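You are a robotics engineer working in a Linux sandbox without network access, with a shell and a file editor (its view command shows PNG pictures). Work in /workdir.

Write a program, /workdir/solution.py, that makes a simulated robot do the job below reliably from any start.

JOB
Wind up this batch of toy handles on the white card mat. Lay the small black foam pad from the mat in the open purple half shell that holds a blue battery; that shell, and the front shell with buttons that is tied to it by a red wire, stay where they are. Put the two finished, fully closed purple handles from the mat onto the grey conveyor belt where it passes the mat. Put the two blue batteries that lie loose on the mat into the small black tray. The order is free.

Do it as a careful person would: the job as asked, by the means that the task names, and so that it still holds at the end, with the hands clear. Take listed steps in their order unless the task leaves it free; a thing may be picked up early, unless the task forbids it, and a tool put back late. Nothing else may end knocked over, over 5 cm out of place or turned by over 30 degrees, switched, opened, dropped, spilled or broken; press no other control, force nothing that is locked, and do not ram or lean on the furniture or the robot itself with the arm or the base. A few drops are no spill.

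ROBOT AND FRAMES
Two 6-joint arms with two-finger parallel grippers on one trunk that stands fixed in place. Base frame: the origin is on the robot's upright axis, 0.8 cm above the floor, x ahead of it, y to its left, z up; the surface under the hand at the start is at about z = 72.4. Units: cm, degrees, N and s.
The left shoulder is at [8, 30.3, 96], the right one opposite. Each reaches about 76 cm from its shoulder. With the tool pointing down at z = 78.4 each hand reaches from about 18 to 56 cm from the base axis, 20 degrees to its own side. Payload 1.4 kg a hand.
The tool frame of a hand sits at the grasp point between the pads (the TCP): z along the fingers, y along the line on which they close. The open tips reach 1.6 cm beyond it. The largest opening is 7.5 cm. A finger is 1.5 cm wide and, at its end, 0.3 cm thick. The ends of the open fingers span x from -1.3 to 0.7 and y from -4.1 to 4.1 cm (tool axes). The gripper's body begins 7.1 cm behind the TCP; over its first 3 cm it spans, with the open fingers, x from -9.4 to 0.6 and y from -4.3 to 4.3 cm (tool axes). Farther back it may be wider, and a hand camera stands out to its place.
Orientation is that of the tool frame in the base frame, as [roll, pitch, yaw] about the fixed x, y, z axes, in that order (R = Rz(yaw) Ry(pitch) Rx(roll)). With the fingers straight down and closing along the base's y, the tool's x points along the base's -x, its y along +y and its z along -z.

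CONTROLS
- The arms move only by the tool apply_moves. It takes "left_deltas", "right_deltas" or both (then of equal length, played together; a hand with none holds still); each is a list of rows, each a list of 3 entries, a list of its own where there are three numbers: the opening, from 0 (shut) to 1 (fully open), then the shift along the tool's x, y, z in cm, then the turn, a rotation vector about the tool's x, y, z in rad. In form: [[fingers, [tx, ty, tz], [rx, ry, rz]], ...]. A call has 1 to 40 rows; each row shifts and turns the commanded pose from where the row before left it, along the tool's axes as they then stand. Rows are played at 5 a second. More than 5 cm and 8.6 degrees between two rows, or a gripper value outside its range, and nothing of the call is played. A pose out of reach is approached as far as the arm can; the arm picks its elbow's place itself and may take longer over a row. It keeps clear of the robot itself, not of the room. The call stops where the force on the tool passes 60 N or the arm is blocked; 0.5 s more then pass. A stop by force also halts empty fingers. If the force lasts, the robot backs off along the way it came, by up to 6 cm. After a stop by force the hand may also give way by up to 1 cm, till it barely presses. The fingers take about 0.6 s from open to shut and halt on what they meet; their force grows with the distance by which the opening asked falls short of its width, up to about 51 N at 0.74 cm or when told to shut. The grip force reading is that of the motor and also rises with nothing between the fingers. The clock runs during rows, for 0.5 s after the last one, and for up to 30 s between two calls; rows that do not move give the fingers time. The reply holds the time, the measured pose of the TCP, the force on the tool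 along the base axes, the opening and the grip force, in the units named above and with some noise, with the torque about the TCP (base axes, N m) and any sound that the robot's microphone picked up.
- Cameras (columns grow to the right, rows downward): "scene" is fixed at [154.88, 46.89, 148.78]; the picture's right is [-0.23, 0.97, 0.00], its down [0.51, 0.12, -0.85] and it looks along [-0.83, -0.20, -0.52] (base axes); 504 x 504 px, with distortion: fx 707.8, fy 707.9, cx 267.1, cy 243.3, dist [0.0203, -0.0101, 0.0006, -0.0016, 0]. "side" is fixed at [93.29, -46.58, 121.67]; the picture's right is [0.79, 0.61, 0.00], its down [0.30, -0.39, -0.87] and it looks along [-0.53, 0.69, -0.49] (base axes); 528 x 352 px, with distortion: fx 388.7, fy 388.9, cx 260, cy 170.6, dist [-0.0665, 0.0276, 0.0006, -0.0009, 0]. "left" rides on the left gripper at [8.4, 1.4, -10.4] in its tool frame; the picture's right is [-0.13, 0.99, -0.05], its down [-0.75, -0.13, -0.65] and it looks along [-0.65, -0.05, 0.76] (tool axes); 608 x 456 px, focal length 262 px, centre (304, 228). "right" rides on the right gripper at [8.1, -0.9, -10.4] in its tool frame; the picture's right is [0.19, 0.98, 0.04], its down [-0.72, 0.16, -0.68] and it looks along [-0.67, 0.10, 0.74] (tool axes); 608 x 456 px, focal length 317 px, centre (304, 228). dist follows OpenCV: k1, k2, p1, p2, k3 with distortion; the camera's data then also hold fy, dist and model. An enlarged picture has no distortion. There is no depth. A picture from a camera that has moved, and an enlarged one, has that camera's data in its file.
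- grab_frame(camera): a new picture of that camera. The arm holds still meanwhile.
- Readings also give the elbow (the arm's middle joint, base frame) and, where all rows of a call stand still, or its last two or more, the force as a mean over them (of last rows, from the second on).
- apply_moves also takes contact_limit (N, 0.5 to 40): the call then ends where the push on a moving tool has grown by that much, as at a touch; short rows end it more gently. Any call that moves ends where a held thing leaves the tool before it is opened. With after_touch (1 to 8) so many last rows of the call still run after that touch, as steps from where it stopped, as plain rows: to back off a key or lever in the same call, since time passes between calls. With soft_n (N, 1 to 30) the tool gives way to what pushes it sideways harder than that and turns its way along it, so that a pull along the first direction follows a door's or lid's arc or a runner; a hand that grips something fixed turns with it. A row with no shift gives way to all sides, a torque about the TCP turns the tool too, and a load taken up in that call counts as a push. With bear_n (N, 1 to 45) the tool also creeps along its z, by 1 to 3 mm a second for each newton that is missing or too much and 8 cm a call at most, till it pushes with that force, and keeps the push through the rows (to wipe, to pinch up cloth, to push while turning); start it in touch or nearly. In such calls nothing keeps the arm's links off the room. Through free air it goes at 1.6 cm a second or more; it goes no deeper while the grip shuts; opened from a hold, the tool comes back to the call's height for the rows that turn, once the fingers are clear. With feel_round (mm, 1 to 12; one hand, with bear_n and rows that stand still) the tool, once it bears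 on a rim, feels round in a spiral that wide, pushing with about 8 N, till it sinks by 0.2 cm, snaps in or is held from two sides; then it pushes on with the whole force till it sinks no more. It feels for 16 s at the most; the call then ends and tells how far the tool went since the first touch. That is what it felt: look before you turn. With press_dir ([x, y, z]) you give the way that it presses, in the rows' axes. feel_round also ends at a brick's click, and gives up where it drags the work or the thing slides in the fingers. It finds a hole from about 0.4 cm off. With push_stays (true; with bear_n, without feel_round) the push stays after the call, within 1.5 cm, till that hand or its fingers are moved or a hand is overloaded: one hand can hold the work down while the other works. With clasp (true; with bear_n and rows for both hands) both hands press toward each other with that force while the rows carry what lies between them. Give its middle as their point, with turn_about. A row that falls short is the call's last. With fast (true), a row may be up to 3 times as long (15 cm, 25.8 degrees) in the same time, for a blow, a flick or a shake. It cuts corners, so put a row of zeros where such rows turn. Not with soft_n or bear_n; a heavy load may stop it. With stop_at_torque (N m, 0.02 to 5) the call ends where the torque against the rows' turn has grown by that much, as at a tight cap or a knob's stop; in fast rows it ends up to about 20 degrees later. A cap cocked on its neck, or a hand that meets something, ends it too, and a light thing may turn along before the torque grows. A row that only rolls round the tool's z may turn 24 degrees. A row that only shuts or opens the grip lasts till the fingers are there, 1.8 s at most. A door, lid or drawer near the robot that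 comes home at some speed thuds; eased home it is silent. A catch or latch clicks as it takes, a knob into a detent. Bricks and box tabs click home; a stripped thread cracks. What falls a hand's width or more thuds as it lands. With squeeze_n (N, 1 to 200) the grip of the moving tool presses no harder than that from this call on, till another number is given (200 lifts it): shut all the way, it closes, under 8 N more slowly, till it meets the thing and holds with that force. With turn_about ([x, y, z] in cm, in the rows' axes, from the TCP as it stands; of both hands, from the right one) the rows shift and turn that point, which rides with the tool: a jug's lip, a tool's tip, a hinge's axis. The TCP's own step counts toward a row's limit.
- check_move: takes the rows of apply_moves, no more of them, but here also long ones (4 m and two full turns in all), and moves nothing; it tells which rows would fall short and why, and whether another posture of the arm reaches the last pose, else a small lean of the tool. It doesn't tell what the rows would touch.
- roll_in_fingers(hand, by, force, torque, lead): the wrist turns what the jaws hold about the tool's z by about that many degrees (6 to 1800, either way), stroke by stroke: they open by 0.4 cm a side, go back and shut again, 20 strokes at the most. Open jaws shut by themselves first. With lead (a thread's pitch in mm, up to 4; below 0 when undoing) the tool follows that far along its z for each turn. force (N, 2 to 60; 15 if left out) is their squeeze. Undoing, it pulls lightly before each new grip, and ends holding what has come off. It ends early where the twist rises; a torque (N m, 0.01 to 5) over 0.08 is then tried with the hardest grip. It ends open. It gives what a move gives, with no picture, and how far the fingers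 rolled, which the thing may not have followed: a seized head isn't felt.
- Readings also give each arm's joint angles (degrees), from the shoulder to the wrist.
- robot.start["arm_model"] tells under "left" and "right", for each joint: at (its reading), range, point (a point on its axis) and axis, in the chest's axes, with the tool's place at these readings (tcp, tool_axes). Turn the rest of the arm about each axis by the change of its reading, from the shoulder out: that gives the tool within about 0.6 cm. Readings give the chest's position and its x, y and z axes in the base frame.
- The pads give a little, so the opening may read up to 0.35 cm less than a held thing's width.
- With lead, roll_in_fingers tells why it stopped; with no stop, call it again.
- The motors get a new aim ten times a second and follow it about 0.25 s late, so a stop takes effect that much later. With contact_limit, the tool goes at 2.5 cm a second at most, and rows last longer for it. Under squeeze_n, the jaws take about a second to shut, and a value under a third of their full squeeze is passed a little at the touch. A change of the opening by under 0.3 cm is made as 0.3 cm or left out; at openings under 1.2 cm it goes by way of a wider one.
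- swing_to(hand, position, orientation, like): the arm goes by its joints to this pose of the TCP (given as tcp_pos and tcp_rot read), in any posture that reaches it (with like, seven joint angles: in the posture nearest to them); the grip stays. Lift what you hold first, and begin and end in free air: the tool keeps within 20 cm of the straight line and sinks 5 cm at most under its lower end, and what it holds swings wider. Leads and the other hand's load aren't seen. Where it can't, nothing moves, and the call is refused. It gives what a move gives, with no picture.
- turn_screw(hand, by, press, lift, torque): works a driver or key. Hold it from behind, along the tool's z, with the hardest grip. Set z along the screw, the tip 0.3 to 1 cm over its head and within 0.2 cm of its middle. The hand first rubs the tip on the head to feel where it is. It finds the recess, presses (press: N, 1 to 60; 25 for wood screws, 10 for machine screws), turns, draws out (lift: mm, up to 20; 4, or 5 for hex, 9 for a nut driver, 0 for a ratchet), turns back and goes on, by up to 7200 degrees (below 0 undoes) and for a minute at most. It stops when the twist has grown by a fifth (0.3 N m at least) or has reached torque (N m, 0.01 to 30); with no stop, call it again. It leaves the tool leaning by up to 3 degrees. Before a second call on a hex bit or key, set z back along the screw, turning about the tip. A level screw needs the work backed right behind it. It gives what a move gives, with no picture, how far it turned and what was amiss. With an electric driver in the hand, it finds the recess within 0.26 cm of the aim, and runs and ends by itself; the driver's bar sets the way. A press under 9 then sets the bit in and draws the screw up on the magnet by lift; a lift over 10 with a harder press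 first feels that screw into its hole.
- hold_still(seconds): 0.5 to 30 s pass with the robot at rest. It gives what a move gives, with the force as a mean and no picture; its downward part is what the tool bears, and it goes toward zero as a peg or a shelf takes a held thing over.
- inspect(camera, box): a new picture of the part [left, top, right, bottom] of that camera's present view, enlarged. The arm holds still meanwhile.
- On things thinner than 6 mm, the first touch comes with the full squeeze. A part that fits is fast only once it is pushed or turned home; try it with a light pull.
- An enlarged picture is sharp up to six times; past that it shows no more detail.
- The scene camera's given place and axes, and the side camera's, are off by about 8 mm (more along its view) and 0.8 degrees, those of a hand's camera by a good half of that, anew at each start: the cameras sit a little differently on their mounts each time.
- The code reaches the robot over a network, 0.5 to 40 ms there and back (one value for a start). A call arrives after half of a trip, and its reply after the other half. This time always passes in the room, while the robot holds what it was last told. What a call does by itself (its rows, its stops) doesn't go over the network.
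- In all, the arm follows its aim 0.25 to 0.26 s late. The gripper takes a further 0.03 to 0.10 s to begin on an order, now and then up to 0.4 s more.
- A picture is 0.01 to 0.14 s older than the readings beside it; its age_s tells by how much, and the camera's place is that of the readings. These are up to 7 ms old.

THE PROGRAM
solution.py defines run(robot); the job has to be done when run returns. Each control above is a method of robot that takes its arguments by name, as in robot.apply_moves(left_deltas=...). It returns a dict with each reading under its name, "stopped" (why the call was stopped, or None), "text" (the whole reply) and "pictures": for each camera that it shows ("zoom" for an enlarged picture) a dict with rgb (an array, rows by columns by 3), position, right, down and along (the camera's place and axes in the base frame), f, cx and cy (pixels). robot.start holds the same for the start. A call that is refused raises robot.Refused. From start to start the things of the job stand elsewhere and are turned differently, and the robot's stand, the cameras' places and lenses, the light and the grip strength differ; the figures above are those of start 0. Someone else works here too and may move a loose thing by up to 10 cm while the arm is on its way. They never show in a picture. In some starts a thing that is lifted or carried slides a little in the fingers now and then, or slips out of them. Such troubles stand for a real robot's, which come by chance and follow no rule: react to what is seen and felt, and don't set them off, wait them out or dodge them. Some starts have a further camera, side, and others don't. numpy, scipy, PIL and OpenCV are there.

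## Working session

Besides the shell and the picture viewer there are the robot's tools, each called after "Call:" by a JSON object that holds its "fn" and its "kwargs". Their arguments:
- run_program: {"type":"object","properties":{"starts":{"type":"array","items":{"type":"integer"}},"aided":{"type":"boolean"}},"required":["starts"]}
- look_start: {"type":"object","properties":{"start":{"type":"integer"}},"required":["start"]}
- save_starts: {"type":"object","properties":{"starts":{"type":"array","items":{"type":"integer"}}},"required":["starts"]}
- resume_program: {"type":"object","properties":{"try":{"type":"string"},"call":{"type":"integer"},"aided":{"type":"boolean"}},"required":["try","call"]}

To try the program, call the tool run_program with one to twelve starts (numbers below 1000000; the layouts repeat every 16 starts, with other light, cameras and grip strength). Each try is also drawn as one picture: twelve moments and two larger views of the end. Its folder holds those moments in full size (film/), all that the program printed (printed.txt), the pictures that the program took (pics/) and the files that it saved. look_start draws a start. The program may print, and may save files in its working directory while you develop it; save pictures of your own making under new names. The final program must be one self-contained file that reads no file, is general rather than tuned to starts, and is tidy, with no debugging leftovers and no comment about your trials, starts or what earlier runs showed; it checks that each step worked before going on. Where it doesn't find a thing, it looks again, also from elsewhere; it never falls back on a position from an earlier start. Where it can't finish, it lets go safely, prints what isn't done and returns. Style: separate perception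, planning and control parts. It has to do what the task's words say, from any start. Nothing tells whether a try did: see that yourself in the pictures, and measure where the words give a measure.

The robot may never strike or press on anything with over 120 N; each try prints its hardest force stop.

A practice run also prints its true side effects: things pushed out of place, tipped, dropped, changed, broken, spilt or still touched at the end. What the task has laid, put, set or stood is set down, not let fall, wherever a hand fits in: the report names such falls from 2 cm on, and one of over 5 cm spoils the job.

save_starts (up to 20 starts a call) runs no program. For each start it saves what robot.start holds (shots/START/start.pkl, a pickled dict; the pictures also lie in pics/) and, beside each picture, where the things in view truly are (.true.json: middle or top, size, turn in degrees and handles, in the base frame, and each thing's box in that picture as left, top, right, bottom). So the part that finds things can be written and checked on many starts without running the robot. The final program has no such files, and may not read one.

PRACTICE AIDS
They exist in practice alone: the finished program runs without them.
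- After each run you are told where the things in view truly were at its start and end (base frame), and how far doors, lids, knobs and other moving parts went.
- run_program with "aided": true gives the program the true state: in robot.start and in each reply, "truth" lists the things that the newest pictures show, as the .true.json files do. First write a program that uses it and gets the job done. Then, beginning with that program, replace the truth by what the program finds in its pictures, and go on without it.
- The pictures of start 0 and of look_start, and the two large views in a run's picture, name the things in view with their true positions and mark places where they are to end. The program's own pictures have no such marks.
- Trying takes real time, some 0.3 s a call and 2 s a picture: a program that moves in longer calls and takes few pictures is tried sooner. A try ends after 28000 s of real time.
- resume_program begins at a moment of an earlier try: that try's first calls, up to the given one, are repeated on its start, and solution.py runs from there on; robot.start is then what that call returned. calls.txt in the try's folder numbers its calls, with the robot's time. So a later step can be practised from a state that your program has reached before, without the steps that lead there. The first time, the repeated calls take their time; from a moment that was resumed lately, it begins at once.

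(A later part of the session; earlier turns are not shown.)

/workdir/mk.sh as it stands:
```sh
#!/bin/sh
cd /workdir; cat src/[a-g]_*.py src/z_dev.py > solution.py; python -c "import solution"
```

```bash
cd /workdir && cat src/a_geom.py src/b_view.py
```

```text
"""Wind up a batch of toy handles: pad into the open shell, handles onto the belt,
loose batteries into the black tray.

Parts: geometry, perception, planning, control, job.  Lengths are in cm and angles
in radians; a pose is a 4 x 4 matrix in the base frame.
"""
from dataclasses import dataclass, replace
from itertools import product

import cv2
import numpy as np
from scipy import ndimage
from scipy.optimize import least_squares, minimize
from scipy.spatial.transform import Rotation

DEG = np.pi / 180
UP = np.array([0.0, 0.0, 1.0])
TIP_REACH = 1.6         # how far the fingertips reach beyond the TCP
MAX_OPENING = 7.5
MAT_SHAPE = 1.53        # length of the mat over its width
MAT_WIDTH = 32.2        # the width of mat with which the shapes of the things go


# ======================================================================================
# Geometry
# ======================================================================================

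def make_pose(axes, place):
    axes, place = np.asarray(axes, float), np.asarray(place, float)
    pose = np.zeros(np.broadcast_shapes(axes.shape[:-2], place.shape[:-1]) + (4, 4))
    pose[..., :3, :3], pose[..., :3, 3], pose[..., 3, 3] = axes, place, 1.0
    return pose


def turn(vector):
    vector = np.asarray(vector, float)
    return Rotation.from_rotvec(vector.reshape(-1, 3)).as_matrix().reshape(vector.shape + (3,))


def turn_vector(matrix):
    return Rotation.from_matrix(matrix).as_rotvec()


def shifted(pose, shift):
    return make_pose(pose[..., :3, :3], pose[..., :3, 3] + shift)


def nudged(pose, change):
    """The pose shifted by change[:3] and turned about its own origin by change[3:]."""
    return make_pose(turn(change[3:]) @ pose[:3, :3], pose[:3, 3] + change[:3])


def difference(start, end):
    """The change that nudges one pose into another."""
    return np.r_[(end - start)[:3, 3], turn_vector(end[:3, :3] @ start[:3, :3].T)]


def between(start, end, shares):
    """Poses at a column of shares of the straight way from one pose to another."""
    changes = shares * difference(start, end)
    return make_pose(turn(changes[:, 3:]) @ start[:3, :3], start[:3, 3] + changes[:, :3])


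def transform(pose, points):
    return points @ np.swapaxes(pose[..., :3, :3], -1, -2) + pose[..., None, :3, 3]


def heading(yaw):
    return np.stack([np.cos(yaw), np.sin(yaw), np.zeros_like(yaw, float)], -1)


def wrapped(angle, period=2 * np.pi):
    return (angle + period / 2) % period - period / 2


def unit(vector):
    return vector / np.linalg.norm(vector, axis=-1, keepdims=True)


def dot(a, b):
    return np.sum(a * b, axis=-1)


def combinations(*values):
    """Every combination of the given values, as one flat array for each of them."""
    return [grid.ravel() for grid in np.meshgrid(*values, indexing="ij")]


class Kinematics:
    """Closed-form model of an arm.  Its joints: azimuth, shoulder, elbow, wrist pitch,
    wrist swing and roll, the last two counted from the middle of their ranges."""

    def __init__(self, model, chest):
        point, axis = np.array(model["point"]) + chest, np.array(model["axis"])
        at, span = np.radians(model["at"]), np.radians(model["range"])
        outward = np.cross(axis[1], UP)
        upper, fore = point[3] - point[1], point[4] - point[3]
        link = point[5] - point[4]
        link -= axis[5] * (link @ axis[5])
        self.base = np.array([point[0][0], point[0][1], point[1][2]])
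        self.shoulder = (point[1] - point[0]) @ outward
        self.upper, self.fore, self.link = (np.linalg.norm(v) for v in (upper, fore, link))
        self.crook = np.arctan2(fore @ outward, fore[2]) - at[1] - at[3]
        self.tool = np.array(model["tool_axes"]) @ (model["tcp"] + chest - point[4] - link)
        swing, roll = np.ptp(span[5:], axis=1) / 2
        self.limits = np.array([np.sort(span[0] * axis[0][2]), span[1], span[3], span[4],
                                [-swing, swing], [-roll, roll]])

    def chain(self, joints):
        """The places of shoulder, elbow, pitch joint and wrist, and the tool's pose."""
        azimuth, shoulder, elbow, pitch, swing, roll = joints
        outward, sideways = heading(azimuth), heading(azimuth + np.pi / 2)
        points = [self.base + self.shoulder * outward]
        for length, angle in ((self.upper, shoulder), (self.fore, shoulder + elbow + self.crook),
                              (self.link, shoulder + elbow + pitch)):
            along = np.sin(angle) * outward + np.cos(angle) * UP
            points.append(points[-1] + length * along)
        inward = np.cos(angle) * outward - np.sin(angle) * UP
        across = np.cos(swing) * sideways - np.sin(swing) * along
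        axes = np.column_stack([np.cos(roll) * inward + np.sin(roll) * across,
                                np.cos(roll) * across - np.sin(roll) * inward,
                                np.cos(swing) * along + np.sin(swing) * sideways])
        return np.array(points), make_pose(axes, points[-1] + axes @ self.tool)

    def forward(self, joints):
        return self.chain(joints)[1]

    def inverse(self, poses, offsets=np.zeros(6)):
        """Joints for the poses, less the offsets, and their least margin to a limit
        (below 0: out of reach)."""
        x, z = poses[..., :3, 0], poses[..., :3, 2]
        wrist = poses[..., :3, 3] - poses[..., :3, :3] @ self.tool - self.base
        azimuth = np.arctan2(wrist[..., 1], wrist[..., 0])
        outward, sideways = heading(azimuth), heading(azimuth + np.pi / 2)
        swing = np.arcsin(np.clip(dot(z, sideways), -1, 1))
        slope = np.arctan2(dot(z, outward), z[..., 2]) % (2 * np.pi)
        inward = np.cos(slope)[..., None] * outward - np.sin(slope)[..., None] * UP
        roll = np.arctan2(dot(x, np.cross(z, inward)), dot(x, inward))
        out = dot(wrist, outward) - self.shoulder - self.link * np.sin(slope)
        rise = wrist[..., 2] - self.link * np.cos(slope)
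        stretch = ((out ** 2 + rise ** 2 - self.upper ** 2 - self.fore ** 2)
                   / (2 * self.upper * self.fore))
        bend = np.arccos(np.clip(stretch, -1, 1))
        shoulder = np.arctan2(out, rise) - np.arctan2(self.fore * np.sin(bend),
                                                      self.upper + self.fore * np.cos(bend))
        elbow = bend - self.crook
        joints = np.stack([azimuth, shoulder, elbow, slope - shoulder - elbow, swing, roll], -1)
        joints -= offsets
        margin = np.minimum(joints - self.limits[:, 0], self.limits[:, 1] - joints).min(-1)
        return joints, np.minimum(margin, (bend - offsets[2] - 14 * DEG) / 2)


@dataclass(eq=False)
class Box:
    """An area of the bench or a box that stands on it.  Its length lies along yaw."""
    centre: np.ndarray
    yaw: float
    length: float
    width: float
    height: float = 0.0

    @property
    def axes(self):
        cos, sin = np.cos(self.yaw), np.sin(self.yaw)
        return np.array([[cos, -sin, 0], [sin, cos, 0], [0, 0, 1]])

    @property
    def pose(self):
        return make_pose(self.axes, self.centre)

    def at(self, along=0.0, across=0.0, up=0.0):
        local = np.stack(np.broadcast_arrays(along, across, up), -1)
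        return local @ self.axes.T + self.centre

    def local(self, points):
        return (points - self.centre) @ self.axes

    def distance(self, points):
        """Level distance of points from the outline, below 0 inside it."""
        beyond = np.abs(self.local(points)[..., :2]) - [self.length / 2, self.width / 2]
        return np.linalg.norm(np.maximum(beyond, 0), axis=-1) + np.minimum(beyond.max(-1), 0)

    def corners(self):
        along, across, up = combinations([-0.5, 0.5], [-0.5, 0.5], [0.0, 1.0])
        return self.at(along * self.length, across * self.width, up * self.height)

    def grown(self, margin):
        return replace(self, length=self.length + 2 * margin, width=self.width + 2 * margin)

    def put(self, pose):
        return replace(self, centre=pose[:3, 3], yaw=np.arctan2(pose[1, 0], pose[0, 0]))

    def lifted_to(self, z):
        return replace(self, centre=np.array([*self.centre[:2], z]))


# Sections of a finger from its tip back: tool z, least x, greatest x, thickness.
FINGER = np.array([[1.6, -0.4, 0.4, 0.27], [0.8, -1.0, 0.55, 0.38], [0.0, -1.6, 0.7, 0.48],
                   [-1.0, -2.3, 0.7, 0.66], [-2.5, -3.3, 0.7, 1.2], [-4.5, -5.5, 0.7, 2.0],
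                   [-6.0, -9.4, 0.7, 2.6], [-7.1, -9.4, 0.7, 2.6]])


def finger_corners(opening):
    """Corners of both fingers in the tool frame, by finger, section and corner
    (inner back, inner front, outer front, outer back)."""
    z, back, front, thickness = FINGER.T
    inner, outer = np.full_like(z, opening / 2), opening / 2 + thickness
    corners = np.array([[back, inner, z], [front, inner, z], [front, outer, z], [back, outer, z]])
    return np.stack([corners, corners * [[1], [-1], [1]]]).transpose(0, 3, 1, 2)


# ======================================================================================
# Perception: pictures and shapes in them
# ======================================================================================

class Raster:
    """A level area of the bench as a grid of pixels, seen from above."""

    def __init__(self, area, scale):
        self.area, self.scale = area, scale
        self.size = (int(area.length * scale), int(area.width * scale))
        corner = area.at(*(-(np.array(self.size) - 1) / (2 * scale)))
        self.matrix = np.column_stack([area.pose[:3, :2] / scale, corner])

    def points(self, pixels=None):
        if pixels is None:
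            pixels = np.stack(np.meshgrid(*map(np.arange, self.size)), -1)
        return pixels @ self.matrix[:, :2].T + self.matrix[:, 2]

    def pixels(self, points):
        return self.area.local(points)[..., :2] * self.scale + (np.array(self.size) - 1) / 2

    def cast(self, camera, points):
        """The pixels that points above the raster cover, as seen from a camera's place."""
        rays = points - camera
        return self.pixels(camera + rays * (self.area.centre[2] - camera[2]) / np.minimum(rays[..., 2:], -0.1))

    def sample(self, image, points):
        return sample(image, self.pixels(points))


@dataclass
class View:
    """A picture with its camera's pose (axes: right, down, along) and its usable pixels."""
    rgb: np.ndarray
    pose: np.ndarray
    lens: np.ndarray
    usable: np.ndarray

    @classmethod
    def of(cls, picture):
        axes = np.column_stack([picture["right"], picture["down"], picture["along"]])
        lens = np.array([[picture["f"], 0, picture["cx"] - 0.5],
                         [0, picture["f"], picture["cy"] - 0.5], [0, 0, 1]])
        return cls(picture["rgb"].astype(np.float32),
                   make_pose(turn(turn_vector(axes)), picture["position"]), lens,
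                   np.ones(picture["rgb"].shape[:2], np.float32))

    @property
    def size(self):
        return np.array(self.rgb.shape[1::-1])

    def project(self, points):
        seen = (points - self.pose[:3, 3]) @ self.pose[:3, :3] @ self.lens.T
        return seen[..., :2] / np.maximum(seen[..., 2:], 0.5)

    def rays(self, points):
        """Unit directions towards points, in the camera's axes."""
        return unit((points - self.pose[:3, 3]) @ self.pose[:3, :3])

    def flat(self, raster):
        """The picture laid onto a raster, and where on the raster it is usable."""
        matrix = raster.matrix - np.outer(self.pose[:3, 3], [0, 0, 1])
        warp = self.lens @ self.pose[:3, :3].T @ matrix
        shrink = self.lens[0, 0] / np.linalg.norm(raster.area.centre - self.pose[:3, 3]) / raster.scale
        rgb = blurred(self.rgb, 0.4 * shrink) if shrink > 1.2 else self.rgb
        rgb, usable = (cv2.warpPerspective(image, warp, raster.size,
                                           flags=cv2.INTER_LINEAR | cv2.WARP_INVERSE_MAP)
                       for image in (rgb, self.usable))
        ahead = (raster.points() - self.pose[:3, 3]) @ self.pose[:3, 2] > 0
        return rgb, (usable > 0.99) & ahead


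def blurred(image, sigma):
    return cv2.GaussianBlur(np.asarray(image, np.float32), (0, 0), sigma)


def disc(radius):
    return cv2.getStructuringElement(cv2.MORPH_ELLIPSE, (2 * round(radius) + 1,) * 2)


def spread(mask, radius):
    """The mask grown by a radius in pixels, or shrunk by a negative one."""
    return (cv2.dilate if radius > 0 else cv2.erode)(mask.astype(np.uint8), disc(abs(radius))) > 0


def sample(image, pixels):
    pixels = np.asarray(pixels, np.float32)
    table = pixels.reshape(-1, pixels.shape[-2] if pixels.ndim > 1 else 1, 2)
    values = cv2.remap(np.asarray(image, np.float32), table, None, cv2.INTER_LINEAR)
    return values.reshape(pixels.shape[:-1] + image.shape[2:])


def fill_hull(image, pixels, value):
    hull = cv2.convexHull(np.round(np.clip(pixels, -2e4, 2e4)).astype(np.int32))
    cv2.fillConvexPoly(image, hull, value)


def on_plane(pose, rays, z):
    """Where a camera's rays meet the level plane at height z."""
    directions = rays @ pose[:3, :3].T
    return pose[:3, 3] + directions * ((z - pose[2, 3]) / directions[..., 2:])


def tiling(pixels, size):
    """Overlapping boxes, a quarter of a picture wide, that cover the pixels."""
    tile = size // 4
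    first = np.clip(pixels.min(0), 0, size - tile)
    last = np.clip(pixels.max(0) - tile, first, size - tile)
    counts = np.ceil((last - first) / (tile - 6)).astype(int) + 1
    corners = np.stack(combinations(*map(np.linspace, first, last, counts)), -1).astype(int)
    return [[*corner, *corner + tile] for corner in corners
            if ((pixels > corner) & (pixels < corner + tile)).all(1).any()]


def stitched(tiles):
    """Overlapping enlargements of one camera as one view, with their exposures evened out."""
    lens = tiles[0].lens.copy()
    centres = np.array([tile.lens[:2, 2] for tile in tiles])
    lens[:2, 2] = centres.max(0)
    size = tuple((np.ptp(centres, axis=0) + tiles[0].size).astype(int))
    parts = [[cv2.warpAffine(image, (lens @ np.linalg.inv(tile.lens))[:2], size)
              for image in (tile.rgb, tile.usable)] for tile in tiles]
    equations, sides = [0.01 * np.eye(len(parts))], [np.zeros(len(parts))]
    for i, (first, first_seen) in enumerate(parts):
        for j, (second, second_seen) in enumerate(parts[:i]):
            shared = first_seen * second_seen > 0.99
            if shared.sum() > 50:
                equations.append(np.eye(len(parts))[[i]] - np.eye(len(parts))[[j]])
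                sides.append([np.log((second[shared].mean() + 1) / (first[shared].mean() + 1))])
    gains = np.exp(np.linalg.lstsq(np.vstack(equations), np.concatenate(sides), rcond=None)[0])
    total, weights = 0.0, 0.0
    for gain, (rgb, seen) in zip(gains, parts):
        weight = np.minimum(cv2.distanceTransform(np.uint8(seen > 0.99), cv2.DIST_L2, 3), 80)
        total, weights = total + float(gain) * rgb * weight[..., None], weights + weight
    return View(total / np.maximum(weights, 1e-6)[..., None], tiles[0].pose, lens,
                np.float32(weights > 0))


class Colours:
    """The colour classes of a picture, by ratios that don't change with its exposure."""

    def __init__(self, rgb, seen, white=(1.0, 1.0, 1.0)):
        red, green, blue = np.moveaxis(blurred(rgb, 0.7) / np.float32(white) + 6, -1, 0)
        self.seen = seen
        self.grey = (red + green + blue) / 3
        self.cool, self.bluish = np.log(green / red), np.log(blue / green)
        self.greenish = (self.cool - self.bluish) / 2
        self.blue = seen & (self.bluish > 0.22) & (self.cool > 0.33)
        self.purple = seen & (self.bluish > 0.3) & (self.cool > -0.35) & ~self.blue
        self.yellow = seen & (self.bluish < -0.3) & (self.cool > -0.25) & (self.cool < 0.1)


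def box_sums(raster, evidence, yaw, sizes):
    """For boxes of one yaw and several sizes: the evidence in them (cm2), at every place."""
    side = int(np.hypot(*raster.size))
    turned = Raster(Box(raster.area.centre, yaw, side / raster.scale, side / raster.scale),
                    raster.scale)
    corner, right, down = raster.pixels(turned.points(np.array([[0, 0], [1, 0], [0, 1]])))
    warp = np.column_stack([right - corner, down - corner, corner])
    image = cv2.warpAffine(np.float32(evidence), warp, turned.size,
                           flags=cv2.INTER_LINEAR | cv2.WARP_INVERSE_MAP) / raster.scale ** 2
    for size in sizes:
        kernel = [2 * round(extent * raster.scale / 2 - 0.5) + 1 for extent in size]
        sums = cv2.boxFilter(image, -1, kernel, normalize=False, borderType=cv2.BORDER_CONSTANT)
        yield cv2.warpAffine(sums, warp, raster.size)


def best_box(raster, evidence, sizes, yaws, layers=((0.0, 1.0),), allowed=None):
    """The box that gathers the most evidence, and how much.  Each of the layers is a
    margin round the box with the weight that the evidence within that margin gets."""
    best, most = None, -np.inf
    for yaw in yaws:
        sums = box_sums(raster, evidence, yaw, [(length + 2 * margin, width + 2 * margin)
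                                                for length, width in sizes for margin, _ in layers])
        for size in sizes:
            score = sum(weight * next(sums) for _, weight in layers)
            _, top, _, place = cv2.minMaxLoc(score, None if allowed is None else np.uint8(allowed))
            if top > most:
                best, most = Box(raster.points(np.array(place)), yaw, *size), top
    return best, most


def climbed(score, steps, precision):
    """The peak of a score near zero, sought in first steps of the given sizes."""
    simplex = np.vstack([np.zeros(len(steps)), np.diag(steps)])
    return minimize(lambda x: -score(x), simplex[0], method="Nelder-Mead",
                    options={"initial_simplex": simplex, "xatol": precision, "fatol": np.inf}).x


def find_mat(view, z):
    """The card mat as it would lie at height z, its length pointing to the robot's left,
    and the colour of its white.  It is the white sheet on which the purple things lie."""
    raster = Raster(Box(np.array([45.0, 0.0, z]), 0.0, 150, 240), 2)
    colours = Colours(*view.flat(raster))
    bright = colours.grey > 0.75 * np.percentile(colours.grey[colours.seen], 97)
    crowded = blurred(colours.purple, 16) * blurred(bright, 16) ** 2
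    if crowded.max() < 1e-3:
        return None
    middle = raster.points(np.array(cv2.minMaxLoc(crowded)[3]))

    raster = Raster(Box(middle, 0.0, 100, 100), 2)
    rgb, seen = view.flat(raster)
    grey, distance = rgb.mean(-1), np.linalg.norm(raster.points() - middle, axis=-1)
    near = seen & (distance < 10)
    white = np.median(rgb[near & (grey >= np.percentile(grey[near], 60))], axis=0)
    purple = spread(Colours(rgb, seen, white / white.mean()).purple, 2)
    evidence = np.clip((grey / white.mean() - 0.7) / 0.2, -1.5, 1) * (seen & ~purple)

    def outline(width, yaws):
        box, score = best_box(raster, evidence, [(MAT_SHAPE * width, width)], yaws,
                              ((0.0, 2.0), (1.0, -1.0), (-1.0, -1.0)), distance < 20)
        return score / width, box

    mat = max((outline(width, np.arange(0, 180, 3) * DEG) for width in np.arange(26.5, 43)),
              key=lambda fit: fit[0])[1]
    mat = max((outline(width, mat.yaw + np.arange(-3, 3.1, 0.5) * DEG)
               for width in mat.width + np.arange(-2, 3)), key=lambda fit: fit[0])[1]
    if mat.pose[:2, 1] @ mat.centre[:2] > 0:
        mat.yaw += np.pi
    return mat, white / white.mean()
```

```bash
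cd /workdir && cat src/c_calib.py; cat ed.py
```

```text
# ======================================================================================
# Perception: where the cameras and hands truly are
# ======================================================================================

def gripper_mask(view, mount, opening):
    """The pixels of a hand camera's view that its own gripper covers."""
    own = replace(view, pose=mount)
    mask = np.zeros(view.usable.shape, np.uint8)
    for finger in finger_corners(opening):
        for k in range(len(finger) - 1):
            fill_hull(mask, own.project(finger[k:k + 2].reshape(-1, 3)), 1)
    body = np.stack(combinations([-9.4, 0.7], [-5.5, 5.5], [-6.0, -16.0]), -1)
    fill_hull(mask, own.project(body), 1)
    return spread(mask, 0.012 * view.lens[0, 0])


def arm_mask(view, kinematics, joints):
    """The pixels of the scene camera's view that an arm covers."""
    points, tool = kinematics.chain(joints)
    points = np.vstack([points, transform(tool, np.array([[5.0, 0, -12], [-5.0, 0, -12], [-2.0, 0, -3]]))])
    mask = np.zeros(view.usable.shape, np.uint8)
    for point in np.linspace(points[:-1], points[1:], 12).reshape(-1, 3):
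        radius = 6.0 * view.lens[0, 0] / np.linalg.norm(point - view.pose[:3, 3])
        cv2.circle(mask, np.clip(view.project(point), -2e4, 2e4).astype(int).tolist(), int(radius), 1, -1)
    return mask > 0


def mount_shift(views, mount, opening):
    """How far a hand camera sits from its given place, by the outline of the dark
    fingers against the backgrounds of several views."""
    own = replace(views[0], pose=mount)
    lightest = blurred(np.max([view.rgb.max(-1) for view in views], axis=0), 0.7)
    corners = finger_corners(opening)
    outline = np.concatenate([corners[:, 3::-1, 0], corners[:, :1, 1], corners[:, :5, 2]], axis=1)
    steps = (np.arange(5)[:, None] + 0.5) / 5

    def contrast(shifts, gap):
        pixels = own.project(outline - shifts[:, None, None])[..., None, :]
        edges = np.diff(pixels, axis=2)
        outward = gap * unit(edges)[..., ::-1] * np.array([[1, -1], [-1, 1]])[:, None, None]
        outside, inside = (sample(lightest, (pixels[:, :, :-1] + steps * edges + side * outward)
                                  .reshape(len(shifts), -1, 2)) for side in (1, -1))
        return np.tanh((outside - inside) / 100).mean(1)

    sideways = np.arange(-1.3, 1.31, 0.08)
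    shifts = np.stack(combinations(sideways, sideways, np.arange(-2.1, 2.2, 0.3)), -1)
    shifts = shifts @ mount[:3, :3].T
    first = shifts[contrast(shifts, 2.0).argmax()]
    return first + climbed(lambda x: contrast((first + x)[None], 0.7)[0], [0.06] * 3, 0.003)


def detail(rgb, seen, scale):
    """The fine print of a flat picture, free of its lighting."""
    grey = np.log(rgb.mean(-1) + 25) * seen
    fine, coarse = (blurred(grey, sigma * scale) / np.maximum(blurred(seen, sigma * scale), 1e-3)
                    for sigma in (0.07, 0.4))
    return np.float32(np.tanh((fine - coarse) / 0.15) * seen)


class MatPrint:
    """The print of the mat as the scene camera sees it: the landmark for the hand cameras."""

    PATCH = 11

    def __init__(self, closeup, mat, white):
        self.raster = Raster(mat.grown(4), 10)
        self.white = white
        self.image, flat = self.prepared(*closeup.flat(self.raster))
        self.flat = flat & (mat.distance(self.raster.points()) < 1.0)
        corners = cv2.goodFeaturesToTrack(self.image, 700, 0.003, 8, blockSize=9,
                                          mask=np.uint8(spread(self.flat, -self.PATCH)))
        self.corners = corners.reshape(-1, 2).astype(int)

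    def prepared(self, rgb, seen):
        colours = Colours(rgb, seen, self.white)
        raised = spread(spread(colours.purple | colours.blue, -4), 7)
        return detail(rgb, seen & ~raised, self.raster.scale), seen & ~raised

    def rough_pairs(self, view):
        """Points of the mat and the view's rays to them, however wrong the view's pose is."""
        wide = Raster(self.raster.area.grown(12), self.raster.scale)
        sift = cv2.SIFT_create(3000)
        found = [sift.detectAndCompute(np.uint8(127 + 127 * image), np.uint8(spread(flat, -4)))
                 for image, flat in ((self.image, self.flat), self.prepared(*view.flat(wide)))]
        (marks, known), (spots, seen) = found
        if min(len(marks), len(spots)) < 10:
            return np.zeros((0, 3)), np.zeros((0, 3))
        pairs = [best for best, second in cv2.BFMatcher().knnMatch(seen, known, k=2)
                 if best.distance < 0.85 * second.distance
                 and abs(wrapped(spots[best.queryIdx].angle - marks[best.trainIdx].angle, 360)) < 30]
        here = np.reshape([marks[pair.trainIdx].pt for pair in pairs], (-1, 2))
        there = np.reshape([spots[pair.queryIdx].pt for pair in pairs], (-1, 2))
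        return self.consistent(self.raster.points(here), wide.points(there), view, 0.3)

    def fine_pairs(self, view, reach):
        """The same, exactly, for a view whose pose puts the print within reach (cm)."""
        image, flat = self.prepared(*view.flat(self.raster))
        reach, half = int(reach * self.raster.scale), self.PATCH
        padded, flat = np.pad(image, reach + half), spread(flat, -half)
        steep = unit(view.pose[:3, 3] - self.raster.points(self.corners))[:, 2] > 0.35
        here, there = [], []
        for col, row in self.corners[steep & flat[self.corners[:, 1], self.corners[:, 0]]]:
            patch = self.image[row - half:row + half + 1, col - half:col + half + 1]
            window = padded[row:row + 2 * (reach + half) + 1, col:col + 2 * (reach + half) + 1]
            likeness = cv2.matchTemplate(window, patch, cv2.TM_CCOEFF_NORMED)
            _, top, _, (x, y) = cv2.minMaxLoc(likeness)
            if top > 0.6 and 0 < x < 2 * reach and 0 < y < 2 * reach:
                before, after = likeness[[y, y - 1], [x - 1, x]], likeness[[y, y + 1], [x + 1, x]]
                between = (after - before) / (2 * (2 * top - before - after) + 1e-6)
                here.append((col, row))
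                there.append(between + (col + x - reach, row + y - reach))
        here, there = (self.raster.points(np.reshape(p, (-1, 2))) for p in (here, there))
        return self.consistent(here, there, view, 0.07 + 0.005 * reach)

    @staticmethod
    def consistent(points, apparent, view, tolerance):
        keep = np.zeros(len(points), bool)
        if len(points) >= 8:
            warp, inliers = cv2.findHomography(apparent[:, :2], points[:, :2], cv2.RANSAC,
                                               tolerance, maxIters=20000)
            if warp is not None:
                keep = inliers.ravel() > 0
        return points[keep], view.rays(apparent[keep])


class Eye:
    """A hand camera: its mount on the tool and the steady errors of the arm that bears it."""

    def __init__(self, kinematics, given_mount):
        self.kinematics, self.given_mount, self.mount = kinematics, given_mount, given_mount
        self.offsets, self.twist = np.zeros(6), np.zeros(3)

    @property
    def true_mount(self):
        return make_pose(turn(self.twist), np.zeros(3)) @ self.mount

    def pose(self, joints):
        return self.kinematics.forward(joints + self.offsets) @ self.true_mount


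class Sighting:
    """A hand camera's view with its joint readings, and its rays to marks of the mat's print."""

    def __init__(self, eye, view, opening):
        self.eye, self.view, self.opening = eye, view, opening
        self.joints = eye.kinematics.inverse(view.pose @ np.linalg.inv(eye.given_mount))[0]
        self.reset()

    def reset(self):
        self.scene_rays = self.rays = np.zeros((0, 3))
        self.view.pose = self.eye.pose(self.joints)
        self.view.usable = np.float32(~gripper_mask(self.view, self.eye.mount, self.opening))

    @property
    def tool(self):
        return self.view.pose @ np.linalg.inv(self.eye.true_mount)

    def misses(self, pose, points, rays):
        """By how many standard errors the rays of a camera at that pose miss the points."""
        return (replace(self.view, pose=pose).rays(points) - rays) / 0.002


class Bench:
    """The common frame of all cameras: the mat, as the scene camera sees it."""

    SLACK = np.repeat([0.2, 0.4 * DEG], 3)      # of a hand camera on a calibrated arm
    DOUBT = np.repeat([8.0, 4.0 * DEG], 3)      # the same before the calibration

    def __init__(self, overview, closeup, mat, white):
        self.given_pose, self.overview, self.closeup = overview.pose, overview, closeup
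        self.mat, self.white = mat, white
        self.print = MatPrint(closeup, mat, white)

    @property
    def z(self):
        return self.mat.centre[2]

    def locate(self, sighting, rough=False):
        """Correct a sighting's pose by the print in it.  Tells whether that worked."""
        doubt = self.DOUBT if rough else self.SLACK
        if rough:
            self.aim(sighting, *self.print.rough_pairs(sighting.view), doubt, 8.0)
        self.aim(sighting, *self.print.fine_pairs(sighting.view, 2.0 if rough else 1.0), doubt, 3.0)
        self.aim(sighting, *self.print.fine_pairs(sighting.view, 0.4), doubt, 2.0)
        return len(sighting.rays) > 0

    def aim(self, sighting, points, rays, doubt, tolerance):
        if len(points) < 10:
            return
        expected = sighting.eye.pose(sighting.joints)
        change = least_squares(
            lambda x: np.r_[x, sighting.misses(nudged(expected, doubt * x), points, rays).ravel()],
            np.zeros(6), loss="soft_l1", f_scale=tolerance, max_nfev=60).x
        pose = nudged(expected, doubt * change)
        good = np.linalg.norm(sighting.misses(pose, points, rays), axis=1) < tolerance
        if good.sum() >= 10 and np.linalg.norm(change) < 7:
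            sighting.view.pose = pose
            sighting.scene_rays, sighting.rays = self.overview.rays(points[good]), rays[good]

    def adjust(self, sightings):
        """Fit the scene camera's pose, the bench's height and the arms' errors together."""
        sightings = [sighting for sighting in sightings if len(sighting.rays)]
        eyes = list(dict.fromkeys(sighting.eye for sighting in sightings))
        ends = np.cumsum([3, 3, 1, 9 * len(eyes)])

        def adopt(x):
            shift, twist, rise, errors, slacks = np.split(x, ends)
            for eye, error in zip(eyes, errors.reshape(-1, 9)):
                eye.offsets, eye.twist = 1.5 * DEG * error[:6], 0.6 * DEG * error[6:]
            change = np.r_[self.given_pose[:3, :3] @ (shift * [0.8, 0.8, 2.0]), 0.8 * DEG * twist]
            return (nudged(self.given_pose, change), self.z + 10 * rise[0],
                    self.SLACK * slacks.reshape(-1, 6))

        def residuals(x):
            pose, z, slacks = adopt(x)
            return np.concatenate([x] + [
                sighting.misses(nudged(sighting.eye.pose(sighting.joints), slack),
                                on_plane(pose, sighting.scene_rays, z), sighting.rays).ravel()
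                for sighting, slack in zip(sightings, slacks)])

        pose, z, _ = adopt(least_squares(residuals, np.zeros(ends[-1] + 6 * len(sightings)),
                                         method="lm", xtol=1e-4, ftol=1e-5).x)
        left, right = on_plane(pose, self.overview.rays(self.mat.at(np.array([10.0, -10.0]))), z)
        along = (left - right) / 20
        self.mat = Box((left + right) / 2, np.arctan2(along[1], along[0]),
                       *np.linalg.norm(along) * np.array([self.mat.length, self.mat.width]))
        self.overview.pose = self.closeup.pose = pose
        self.print = MatPrint(self.closeup, self.mat, self.white)

    def calibrate(self, sightings):
        """Settle the frame, the camera mounts and the arms' errors from a round of views."""
        for eye in {sighting.eye for sighting in sightings}:
            views = [sighting.view for sighting in sightings if sighting.eye is eye]
            eye.mount = shifted(eye.given_mount, mount_shift(views, eye.given_mount, MAX_OPENING))
        for stage in range(3):
            if stage:
                self.adjust(sightings)
            for sighting in sightings:
                sighting.reset()
                self.locate(sighting, rough=not stage)
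def sub(fn,a,b):
    fn='/workdir/src/'+fn if not fn.startswith('/') else fn
    s=open(fn).read();assert s.count(a)==1,(fn,a[:60],s.count(a));open(fn,'w').write(s.replace(a,b))
def block(fn,a,z,b):
    "replace from a up to (not including) z"
    fn='/workdir/src/'+fn;s=open(fn).read();assert s.count(a)==1,(fn,a,s.count(a));i=s.index(a);j=s.index(z,i+1) if z else len(s);open(fn,'w').write(s[:i]+b+s[j:])
```

```bash
cd /workdir && ./mk.sh; (cat src/z_trouble.py; echo "MODE='slip'") >> solution.py; python -c "import solution"
```

```text
(no output)
```

Call:
{"fn": "run_program", "kwargs": {"starts": [131], "aided": true}}

```text
start 131: the program ran to its end; ended at 647 s after 374 calls; force stops 0; side effects: handle/cap tipped; handle/cap was pushed out of place; handle lead was pushed out of place; handle is still touched; pad is still touched; picture: runs/022_start131/film.png
truly, at the start (base frame, cm): foam pad middle [42.4, 31.4, 72.3]; toy handle number one middle [39.0, 20.0, 72.5], turned -82.0 degrees; finished handle number twelve middle [25.6, 14.8, 73.4], turned 11.0 degrees; conveyor belt top [68.3, 18.4, 71.6], turned -90.0 degrees; finished handle number fourteen middle [51.4, 8.7, 73.4], turned -4.0 degrees; spare battery middle [34.3, 8.5, 72.5], turned -24.0 degrees; small parts tray top [40.9, -6.3, 71.9], turned -89.0 degrees; spare battery middle [33.8, 2.8, 72.5], turned -51.0 degrees; crumpled wad of tape middle [28.1, -0.6, 72.0], turned -128.0 degrees; crumpled wad of tape middle [24.8, -0.3, 71.9], turned -15.0 degrees; flat strip of tape middle [23.6, 25.3, 71.9], turned -58.0 degrees; finished handle number twelve power button middle [25.2, 16.8, 75.2], slid to -0.0 (shut 0.0, open 0.1); card mat top [38.3,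 22.8, 71.8], turned -89.0 degrees; finished handle number twelve mode button middle [25.4, 15.4, 75.1], slid to -0.0 (shut 0.0, open 0.1); battery middle [40.0, 20.2, 72.9], turned -82.0 degrees; finished handle number twelve minus button middle [25.9, 13.0, 74.9], slid to -0.0 (shut 0.0, open 0.1)
truly, at the end (base frame, cm): foam pad middle [26.9, 44.9, 105.1]; toy handle number one middle [23.3, 42.4, 102.5], turned -57.0 degrees; finished handle number twelve middle [60.9, 26.6, 73.2], turned 179.0 degrees; conveyor belt top [68.3, 18.4, 71.6], turned -90.0 degrees; finished handle number fourteen middle [60.7, 9.2, 73.2], turned -1.0 degrees; spare battery middle [40.3, -5.1, 72.5], turned -89.0 degrees; small parts tray top [42.0, -6.5, 71.9], turned -91.0 degrees; spare battery middle [44.1, -7.0, 72.5], turned -78.0 degrees; battery middle [24.1, 42.9, 103.2], turned -56.0 degrees; battery lead middle [21.8, 40.5, 101.5]; toy handle number one minus button middle [21.1, 41.8, 97.7], slid to -0.0 (shut 0.0, open 0.1); toy handle number one plus button middle [21.5, 41.4, 96.6], slid to -0.0 (shut 0.0, open 0.1); front shell middle [22.1, 40.5, 96.6], turned 35.0 degrees; toy handle number one mode button middle [21.9, 41.0, 95.5], slid to -0.0 (shut 0.0, open 0.1); toy handle number one power button middle [22.3, 40.5, 94.3], slid to -0.0 (shut 0.0, open 0.1); crumpled wad of tape middle [26.6, 48.0, 76.6], turned -18.0 degrees
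truly, parts that move: finished handle number twelve power button slides from 0 (shut) to 1 (open) mm: -0 at the start, -0 to -0 on the way, -0 at the end; finished handle number twelve mode button slides from 0 (shut) to 1 (open) mm: -0 at the start, -0 to -0 on the way, -0 at the end; finished handle number twelve minus button slides from 0 (shut) to 1 (open) mm: -0 at the start, -0 to -0 on the way, -0 at the end; finished handle number twelve plus button slides from 0 (shut) to 1 (open) mm: -0 at the start, -0 to -0 on the way, -0 at the end; stop button slides from 0 (shut) to 4 (open) mm: -0 at the start, -0 to -0 on the way, -0 at the end; start button slides from 0 (shut) to 4 (open) mm: -0 at the start, -0 to -0 on the way, -0 at the end; speed dial turns from -90 (shut) to 90 (open) degrees: 0 at the start, 0 to 0 on the way, 0 at the end; main switch turns from -45 (shut) to 45 (open) degrees: 45 at the start, 45 to 45 on the way, 45 at the end
TEST let go battery 22
Looking again: test.
TEST let go handle 11
Looking again: test.
TEST let go foam pad 11
Looking again: test.
Looking again: the foam pad isn't where it was expected.
Not done: 1 x foam pad not seen at its goal.
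```

```bash
cd /workdir; grep -n "PLAN\|LAYOUT" runs/022_start131/dbg.txt; tail -n 75 runs/022_start131/dbg.txt
```

```text
30:LAYOUT ha[-7.9, 13.0] ha[-14.1, -13.0] fr[-6.4, -0.1] op[-2.5, -0.2] ba[-19.8, 4.8] ba[-14.0, 4.3] tr[-29.1, -2.3] ha[17.3, -16.3] ha[18.2, -3.6] fo[8.9, -4.1] [  0.   -15.83  -0.2 ]
31:PLAN battery right a-0>-0 b-8 span0 m19 @-2.1,0.5,12 c1.9 lift3.0 [34.05  8.43 71.39] [38.57 -6.17 71.49]
65:LAYOUT ha[-14.2, -13.0] ha[-8.0, 13.0] fr[-6.4, 0.2] op[-2.5, -0.5] ba[-24.8, 1.1] ba[-19.8, 4.8] tr[-29.0, -2.3] ha[17.3, -16.3] ha[17.8, -3.6] fo[8.9, -4.1] [  0.   -15.83  -0.2 ]
66:PLAN battery left a0>0 b-8 span2.0 m16 @-1.5,0.9,0 c7.1 lift3.0 [37.24 -2.36 71.39] [39.02 -5.68 71.49]
91:PLAN battery right a-0>-0 b-8 span0 m27 @2.1,-0.5,12 c1.1 lift3.0 [33.49  2.64 71.39] [43.82 -7.01 71.49]
116:PLAN handle left a12>12 b8 span0 m9 @-13.6,6.7,0 c1.5 lift2.5 [51.27  8.21 71.39] [60.57  8.79 71.09]
143:PLAN handle left a-12>-12 b-8 span0 m6 @5.8,8.7,-15 c2.0 lift3.0 [25.33 14.47 71.39] [62.94 28.13 71.09]
186:LAYOUT ha[-3.6, 12.9] ha[-13.9, -22.1]* ha[-3.4, -0.4] ha[-6.9, -0.0] ba[-29.8, -5.3]* ba[-27.8, -1.6]* tr[-29.2, -3.4] ha[17.7, -16.3] ha[18.1, -3.6] fo[8.9, -4.1] [  0.   -15.83  -0.2 ]
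187:PLAN handle left a8>8 b8 span0 m8 @3.9,6.7,0 c2.8 lift4.5 [25.38 18.84 71.39] [60.88 26.23 71.09]
233:LAYOUT ha[3.7, -22.6]* ha[-13.9, -22.1]* fr[-6.3, 0.0] op[-3.3, -0.6] ba[-29.8, -5.4]* ba[-27.9, -1.6]* tr[-29.2, -3.3] ha[17.3, -16.3] ha[17.8, -3.6] fo[8.9, -4.2] [  0.   -15.83  -0.2 ]
234:PLAN foam pad left a-0>-0 b0 span0 m21 @-4.5,0.0,0 c1.2 lift4.0 [42.42 31.37 71.39] [43.28 20.22 72.32]
275:LAYOUT ha[-13.9, -22.1]* ha[3.7, -22.6]* ha[-3.8, 0.2] ha[-7.0, 0.3] ba[-29.8, -5.4]* ba[-27.8, -1.6]* tr[-29.3, -3.3] ha[17.3, -16.3] ha[17.8, -3.6] fo[4.4, -4.3] [  0.   -15.83  -0.2 ]
297:LAYOUT ha[3.6, -22.6]* ha[-13.9, -22.1]* fr[-6.3, 0.1] op[-3.3, -0.4] ba[-29.8, -5.4]* ba[-27.8, -1.6]* tr[-29.3, -3.3] ha[17.3, -16.3] ha[17.8, -3.6] fo[4.4, -4.3] [  0.   -15.83  -0.2 ]
298:PLAN foam pad left a-0>-0 b0 span0 m31 @-4.5,0.0,0 c1.2 lift4.0 [42.56 26.81 71.39] [43.04 20.15 72.32]
341:LAYOUT ha[3.7, -22.6]* ha[-13.7, -22.0]* ba[-29.8, -5.4]* ba[-27.8, -1.6]* tr[-29.3, -3.3] ha[17.3, -16.3] ha[18.2, -3.6] [  0.   -15.83  -0.2 ]
361:LAYOUT ha[3.6, -22.6]* ha[-13.8, -22.1]* ba[-27.8, -1.6]* ba[-29.8, -5.4]* tr[-29.3, -3.3] ha[17.3, -16.3] ha[18.2, -3.6] [  0.   -15.83  -0.2 ]
  #292 sight 25 slack [-0.16  0.04  0.02 -0.1   0.28  0.  ]
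  #293 r p3.0 [ 26.93 -44.67 106.05] err [ 0.52 -0.27 -0.11] Fz 4.0 w 1.73 pl 0.75 sag -0.27
shell? 0.27 [ 3.85 -1.3   0.  ]
shell? 0.28 [0.04 0.17 0.  ]
shell? 0.88 [-1.19 -0.63  0.  ]
cand tray 0.91
cand hammer's head 0.1
hammer 0.91
laid pad -0.9 2.35
LAYOUT ha[3.6, -22.6]* ha[-13.9, -22.1]* fr[-6.3, 0.1] op[-3.3, -0.4] ba[-29.8, -5.4]* ba[-27.8, -1.6]* tr[-29.3, -3.3] ha[17.3, -16.3] ha[17.8, -3.6] fo[4.4, -4.3] [  0.   -15.83  -0.2 ]
PLAN foam pad left a-0>-0 b0 span0 m31 @-4.5,0.0,0 c1.2 lift4.0 [42.56 26.81 71.39] [43.04 20.15 72.32]
  #304 l p3.0 [42.56 26.81 78.29] err [-0.25 -0.08  0.12] Fz 1.9 w 2.99 pl 0.68 sag 0.35
  #305 sight 74 slack [ 0.01  0.1  -0.17  0.17 -0.45 -0.01]
track pad 0.76 [0.02 0.04 0.  ]
  #307 l p0.8 [42.53 26.84 75.06] err [-0.21 -0.07 -0.09] Fz 2.2 w 2.99 pl 0.68 sag 0.39
  #308 sight 47 slack [ 0.02  0.07 -0.22  0.09 -0.42  0.05]
track pad 0.76 [-0.04  0.01  0.  ]
  #310 l p0.4 [42.41 26.77 74.1 ] err [-0.12 -0.02 -0.13] Fz 1.0 w 2.99 pl 0.68 sag 0.46
  #311 l p0.4 [42.5  26.8  73.29] err [-0.03 -0.03  0.08] Fz 1.7 w 2.99 pl 0.68 sag 0.41
  #312 shut w 0.68 2.2 [42.49 26.79 73.25]
  #313 l p0.8 [42.56 26.81 77.29] err [ 0.14 -0.05  0.02] Fz -2.3 w 0.68 pl 0.67 sag 0.41
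  #314 l p1.6 [43.04 20.15 77.29] err [ 0.17 -0.01  0.05] Fz -0.2 w 0.68 pl 0.68 sag 0.39
  #315 sight 59 slack [-0.06 -0.04 -0.23  0.03 -0.13  0.05]
track open shell 0.78 0.42 [-0.31 -0.13  0.  ] -3
  #316 l p0.8 [43.37 20.12 76.22] err [ 0.05 -0.01  0.09] Fz 0.5 w 0.68 pl 0.68 sag 0.34
  #317 sight 53 slack [-0.06 -0.06 -0.28  0.   -0.11  0.05]
  #318 l p0.4 [43.4  20.1  75.58] err [-0.26  0.06 -0.17] Fz 0.9 w 0.68 pl 0.68 sag 0.41
  #319 l p0.4 [43.38 20.11 74.9 ] err [-0.   -0.02  0.06] Fz 1.3 w 0.68 pl 0.69 sag 0.38
  #320 l p0.4 [43.37 20.12 74.22] err [ 0.12 -0.01  0.2 ] Fz 2.7 w 0.68 pl 0.68 sag 0.29
  #322 open 1.71 1.19
  #323 l p0.4 [43.37 20.12 75.22] err [ 0.19 -0.05 -0.16] Fz -2.6 w 1.19 pl 0.7 sag 0.36
  #324 l p0.4 [43.37 20.12 79.22] err [-0.14  0.02 -0.3 ] Fz -2.4 w 1.22 pl 0.7 sag 0.51
  #325 sight 57 slack [-0.   -0.08 -0.29  0.02 -0.19 -0.03]
laid pad 0.0 2.25
  #327 l p3.0 [40.82 31.16 86.39] err [ 0.23 -0.07 -0.31] Fz -1.6 w 1.22 pl 0.69 sag 0.67
  #328 sight 43 slack [ 0.03 -0.06 -0.13  0.1  -0.   -0.13]
  #329 l p3.0 [40.82 30.19 86.39] err [-0.04  0.06 -0.1 ] Fz -0.8 w 1.22 pl 0.69 sag 0.71
  #330 sight 61 slack [-0.09  0.08 -0.09  0.11  0.19  0.06]
  #331 l p3.0 [40.83 20.02 86.39] err [-0.01  0.07  0.29] Fz -1.2 w 1.22 pl 0.69 sag 0.57
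  #332 sight 101 slack [-0.04 -0.06 -0.09 -0.01 -0.18 -0.02]
  #333 l p3.0 [ 26.92  44.65 106.05] err [ 0.13  0.13 -0.07] Fz -0.3 w 1.22 pl 0.69 sag 0.61
  #334 r p3.0 [39.38  8.63 86.39] err [-0.25  0.21  0.51] Fz -0.9 w 1.73 pl 0.75 sag -0.53
  #335 sight 113 slack [ 0.   -0.07 -0.02 -0.02  0.19 -0.21]
  #336 r p3.0 [39.    4.97 86.39] err [-0.17 -0.02 -0.44] Fz -0.9 w 1.73 pl 0.75 sag -0.3
  #337 sight 90 slack [-0.13  0.03 -0.   -0.13  0.06  0.05]
  #338 r p3.0 [40.86  0.64 86.39] err [-0.03  0.01 -0.4 ] Fz 0.0 w 1.73 pl 0.75 sag -0.1
  #339 sight 52 slack [-0.12  0.09  0.03 -0.12  0.24  0.04]
  #340 r p3.0 [ 26.93 -44.67 106.05] err [ 0.35 -0.15  0.13] Fz 2.0 w 1.73 pl 0.75 sag -0.17
shell? 0.23 [ 3.77 -1.25  0.  ]
shell? 0.25 [ 3.2  -0.38  0.  ]
cand tray 0.9
cand hammer's head 0.11
hammer 0.94
LAYOUT ha[3.7, -22.6]* ha[-13.7, -22.0]* ba[-29.8, -5.4]* ba[-27.8, -1.6]* tr[-29.3, -3.3] ha[17.3, -16.3] ha[18.2, -3.6] [  0.   -15.83  -0.2 ]
  #351 l p3.0 [33.56 31.15 86.39] err [ 0.01 -0.    0.48] Fz 0.9 w 1.26 pl 0.69 sag 0.37
  #352 sight 69 slack [-0.09  0.08  0.    0.03 -0.08  0.05]
  #353 l p3.0 [33.56 30.18 86.39] err [-0.07 -0.13 -0.15] Fz -0.9 w 1.3 pl 0.69 sag 0.45
  #354 sight 89 slack [-0.06  0.02 -0.02  0.07  0.05  0.05]
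  #355 l p3.0 [33.58 20.01 86.39] err [-0.04 -0.05  0.07] Fz -0.6 w 1.3 pl 0.69 sag 0.41
  #356 sight 118 slack [-0.04 -0.1  -0.02 -0.06 -0.22 -0.  ]
  #357 l p3.0 [ 26.92  44.65 106.05] err [ 0.02  0.01 -0.33] Fz -0.6 w 1.3 pl 0.69 sag 0.57
  #358 r p3.0 [33.34  9.95 86.39] err [-0.24 -0.01  0.46] Fz -1.4 w 1.73 pl 0.75 sag -0.4
  #359 sight 121 slack [ 0.04 -0.05 -0.05 -0.09  0.13 -0.24]
  #360 r p3.0 [33.33  6.57 86.39] err [-0.11  0.16 -0.1 ] Fz 1.4 w 1.73 pl 0.75 sag -0.35
  #361 sight 81 slack [-0.12  0.06 -0.03 -0.22 -0.05  0.05]
  #362 r p3.0 [33.61  0.63 86.39] err [-0.06 -0.04 -0.55] Fz 0.0 w 1.73 pl 0.75 sag -0.07
  #363 sight 71 slack [-0.2   0.01 -0.03 -0.36  0.1   0.02]
  #364 r p3.0 [ 26.93 -44.67 106.05] err [ 0.38 -0.13  0.19] Fz 2.2 w 1.73 pl 0.75 sag -0.17
shell? 0.28 [ 3.69 -0.35  0.  ]
shell? 0.25 [-1.57  0.92  0.  ]
cand tray 0.85
cand hammer's head 0.11
hammer 0.95
LAYOUT ha[3.6, -22.6]* ha[-13.8, -22.1]* ba[-27.8, -1.6]* ba[-29.8, -5.4]* tr[-29.3, -3.3] ha[17.3, -16.3] ha[18.2, -3.6] [  0.   -15.83  -0.2 ]
cpu 112
```

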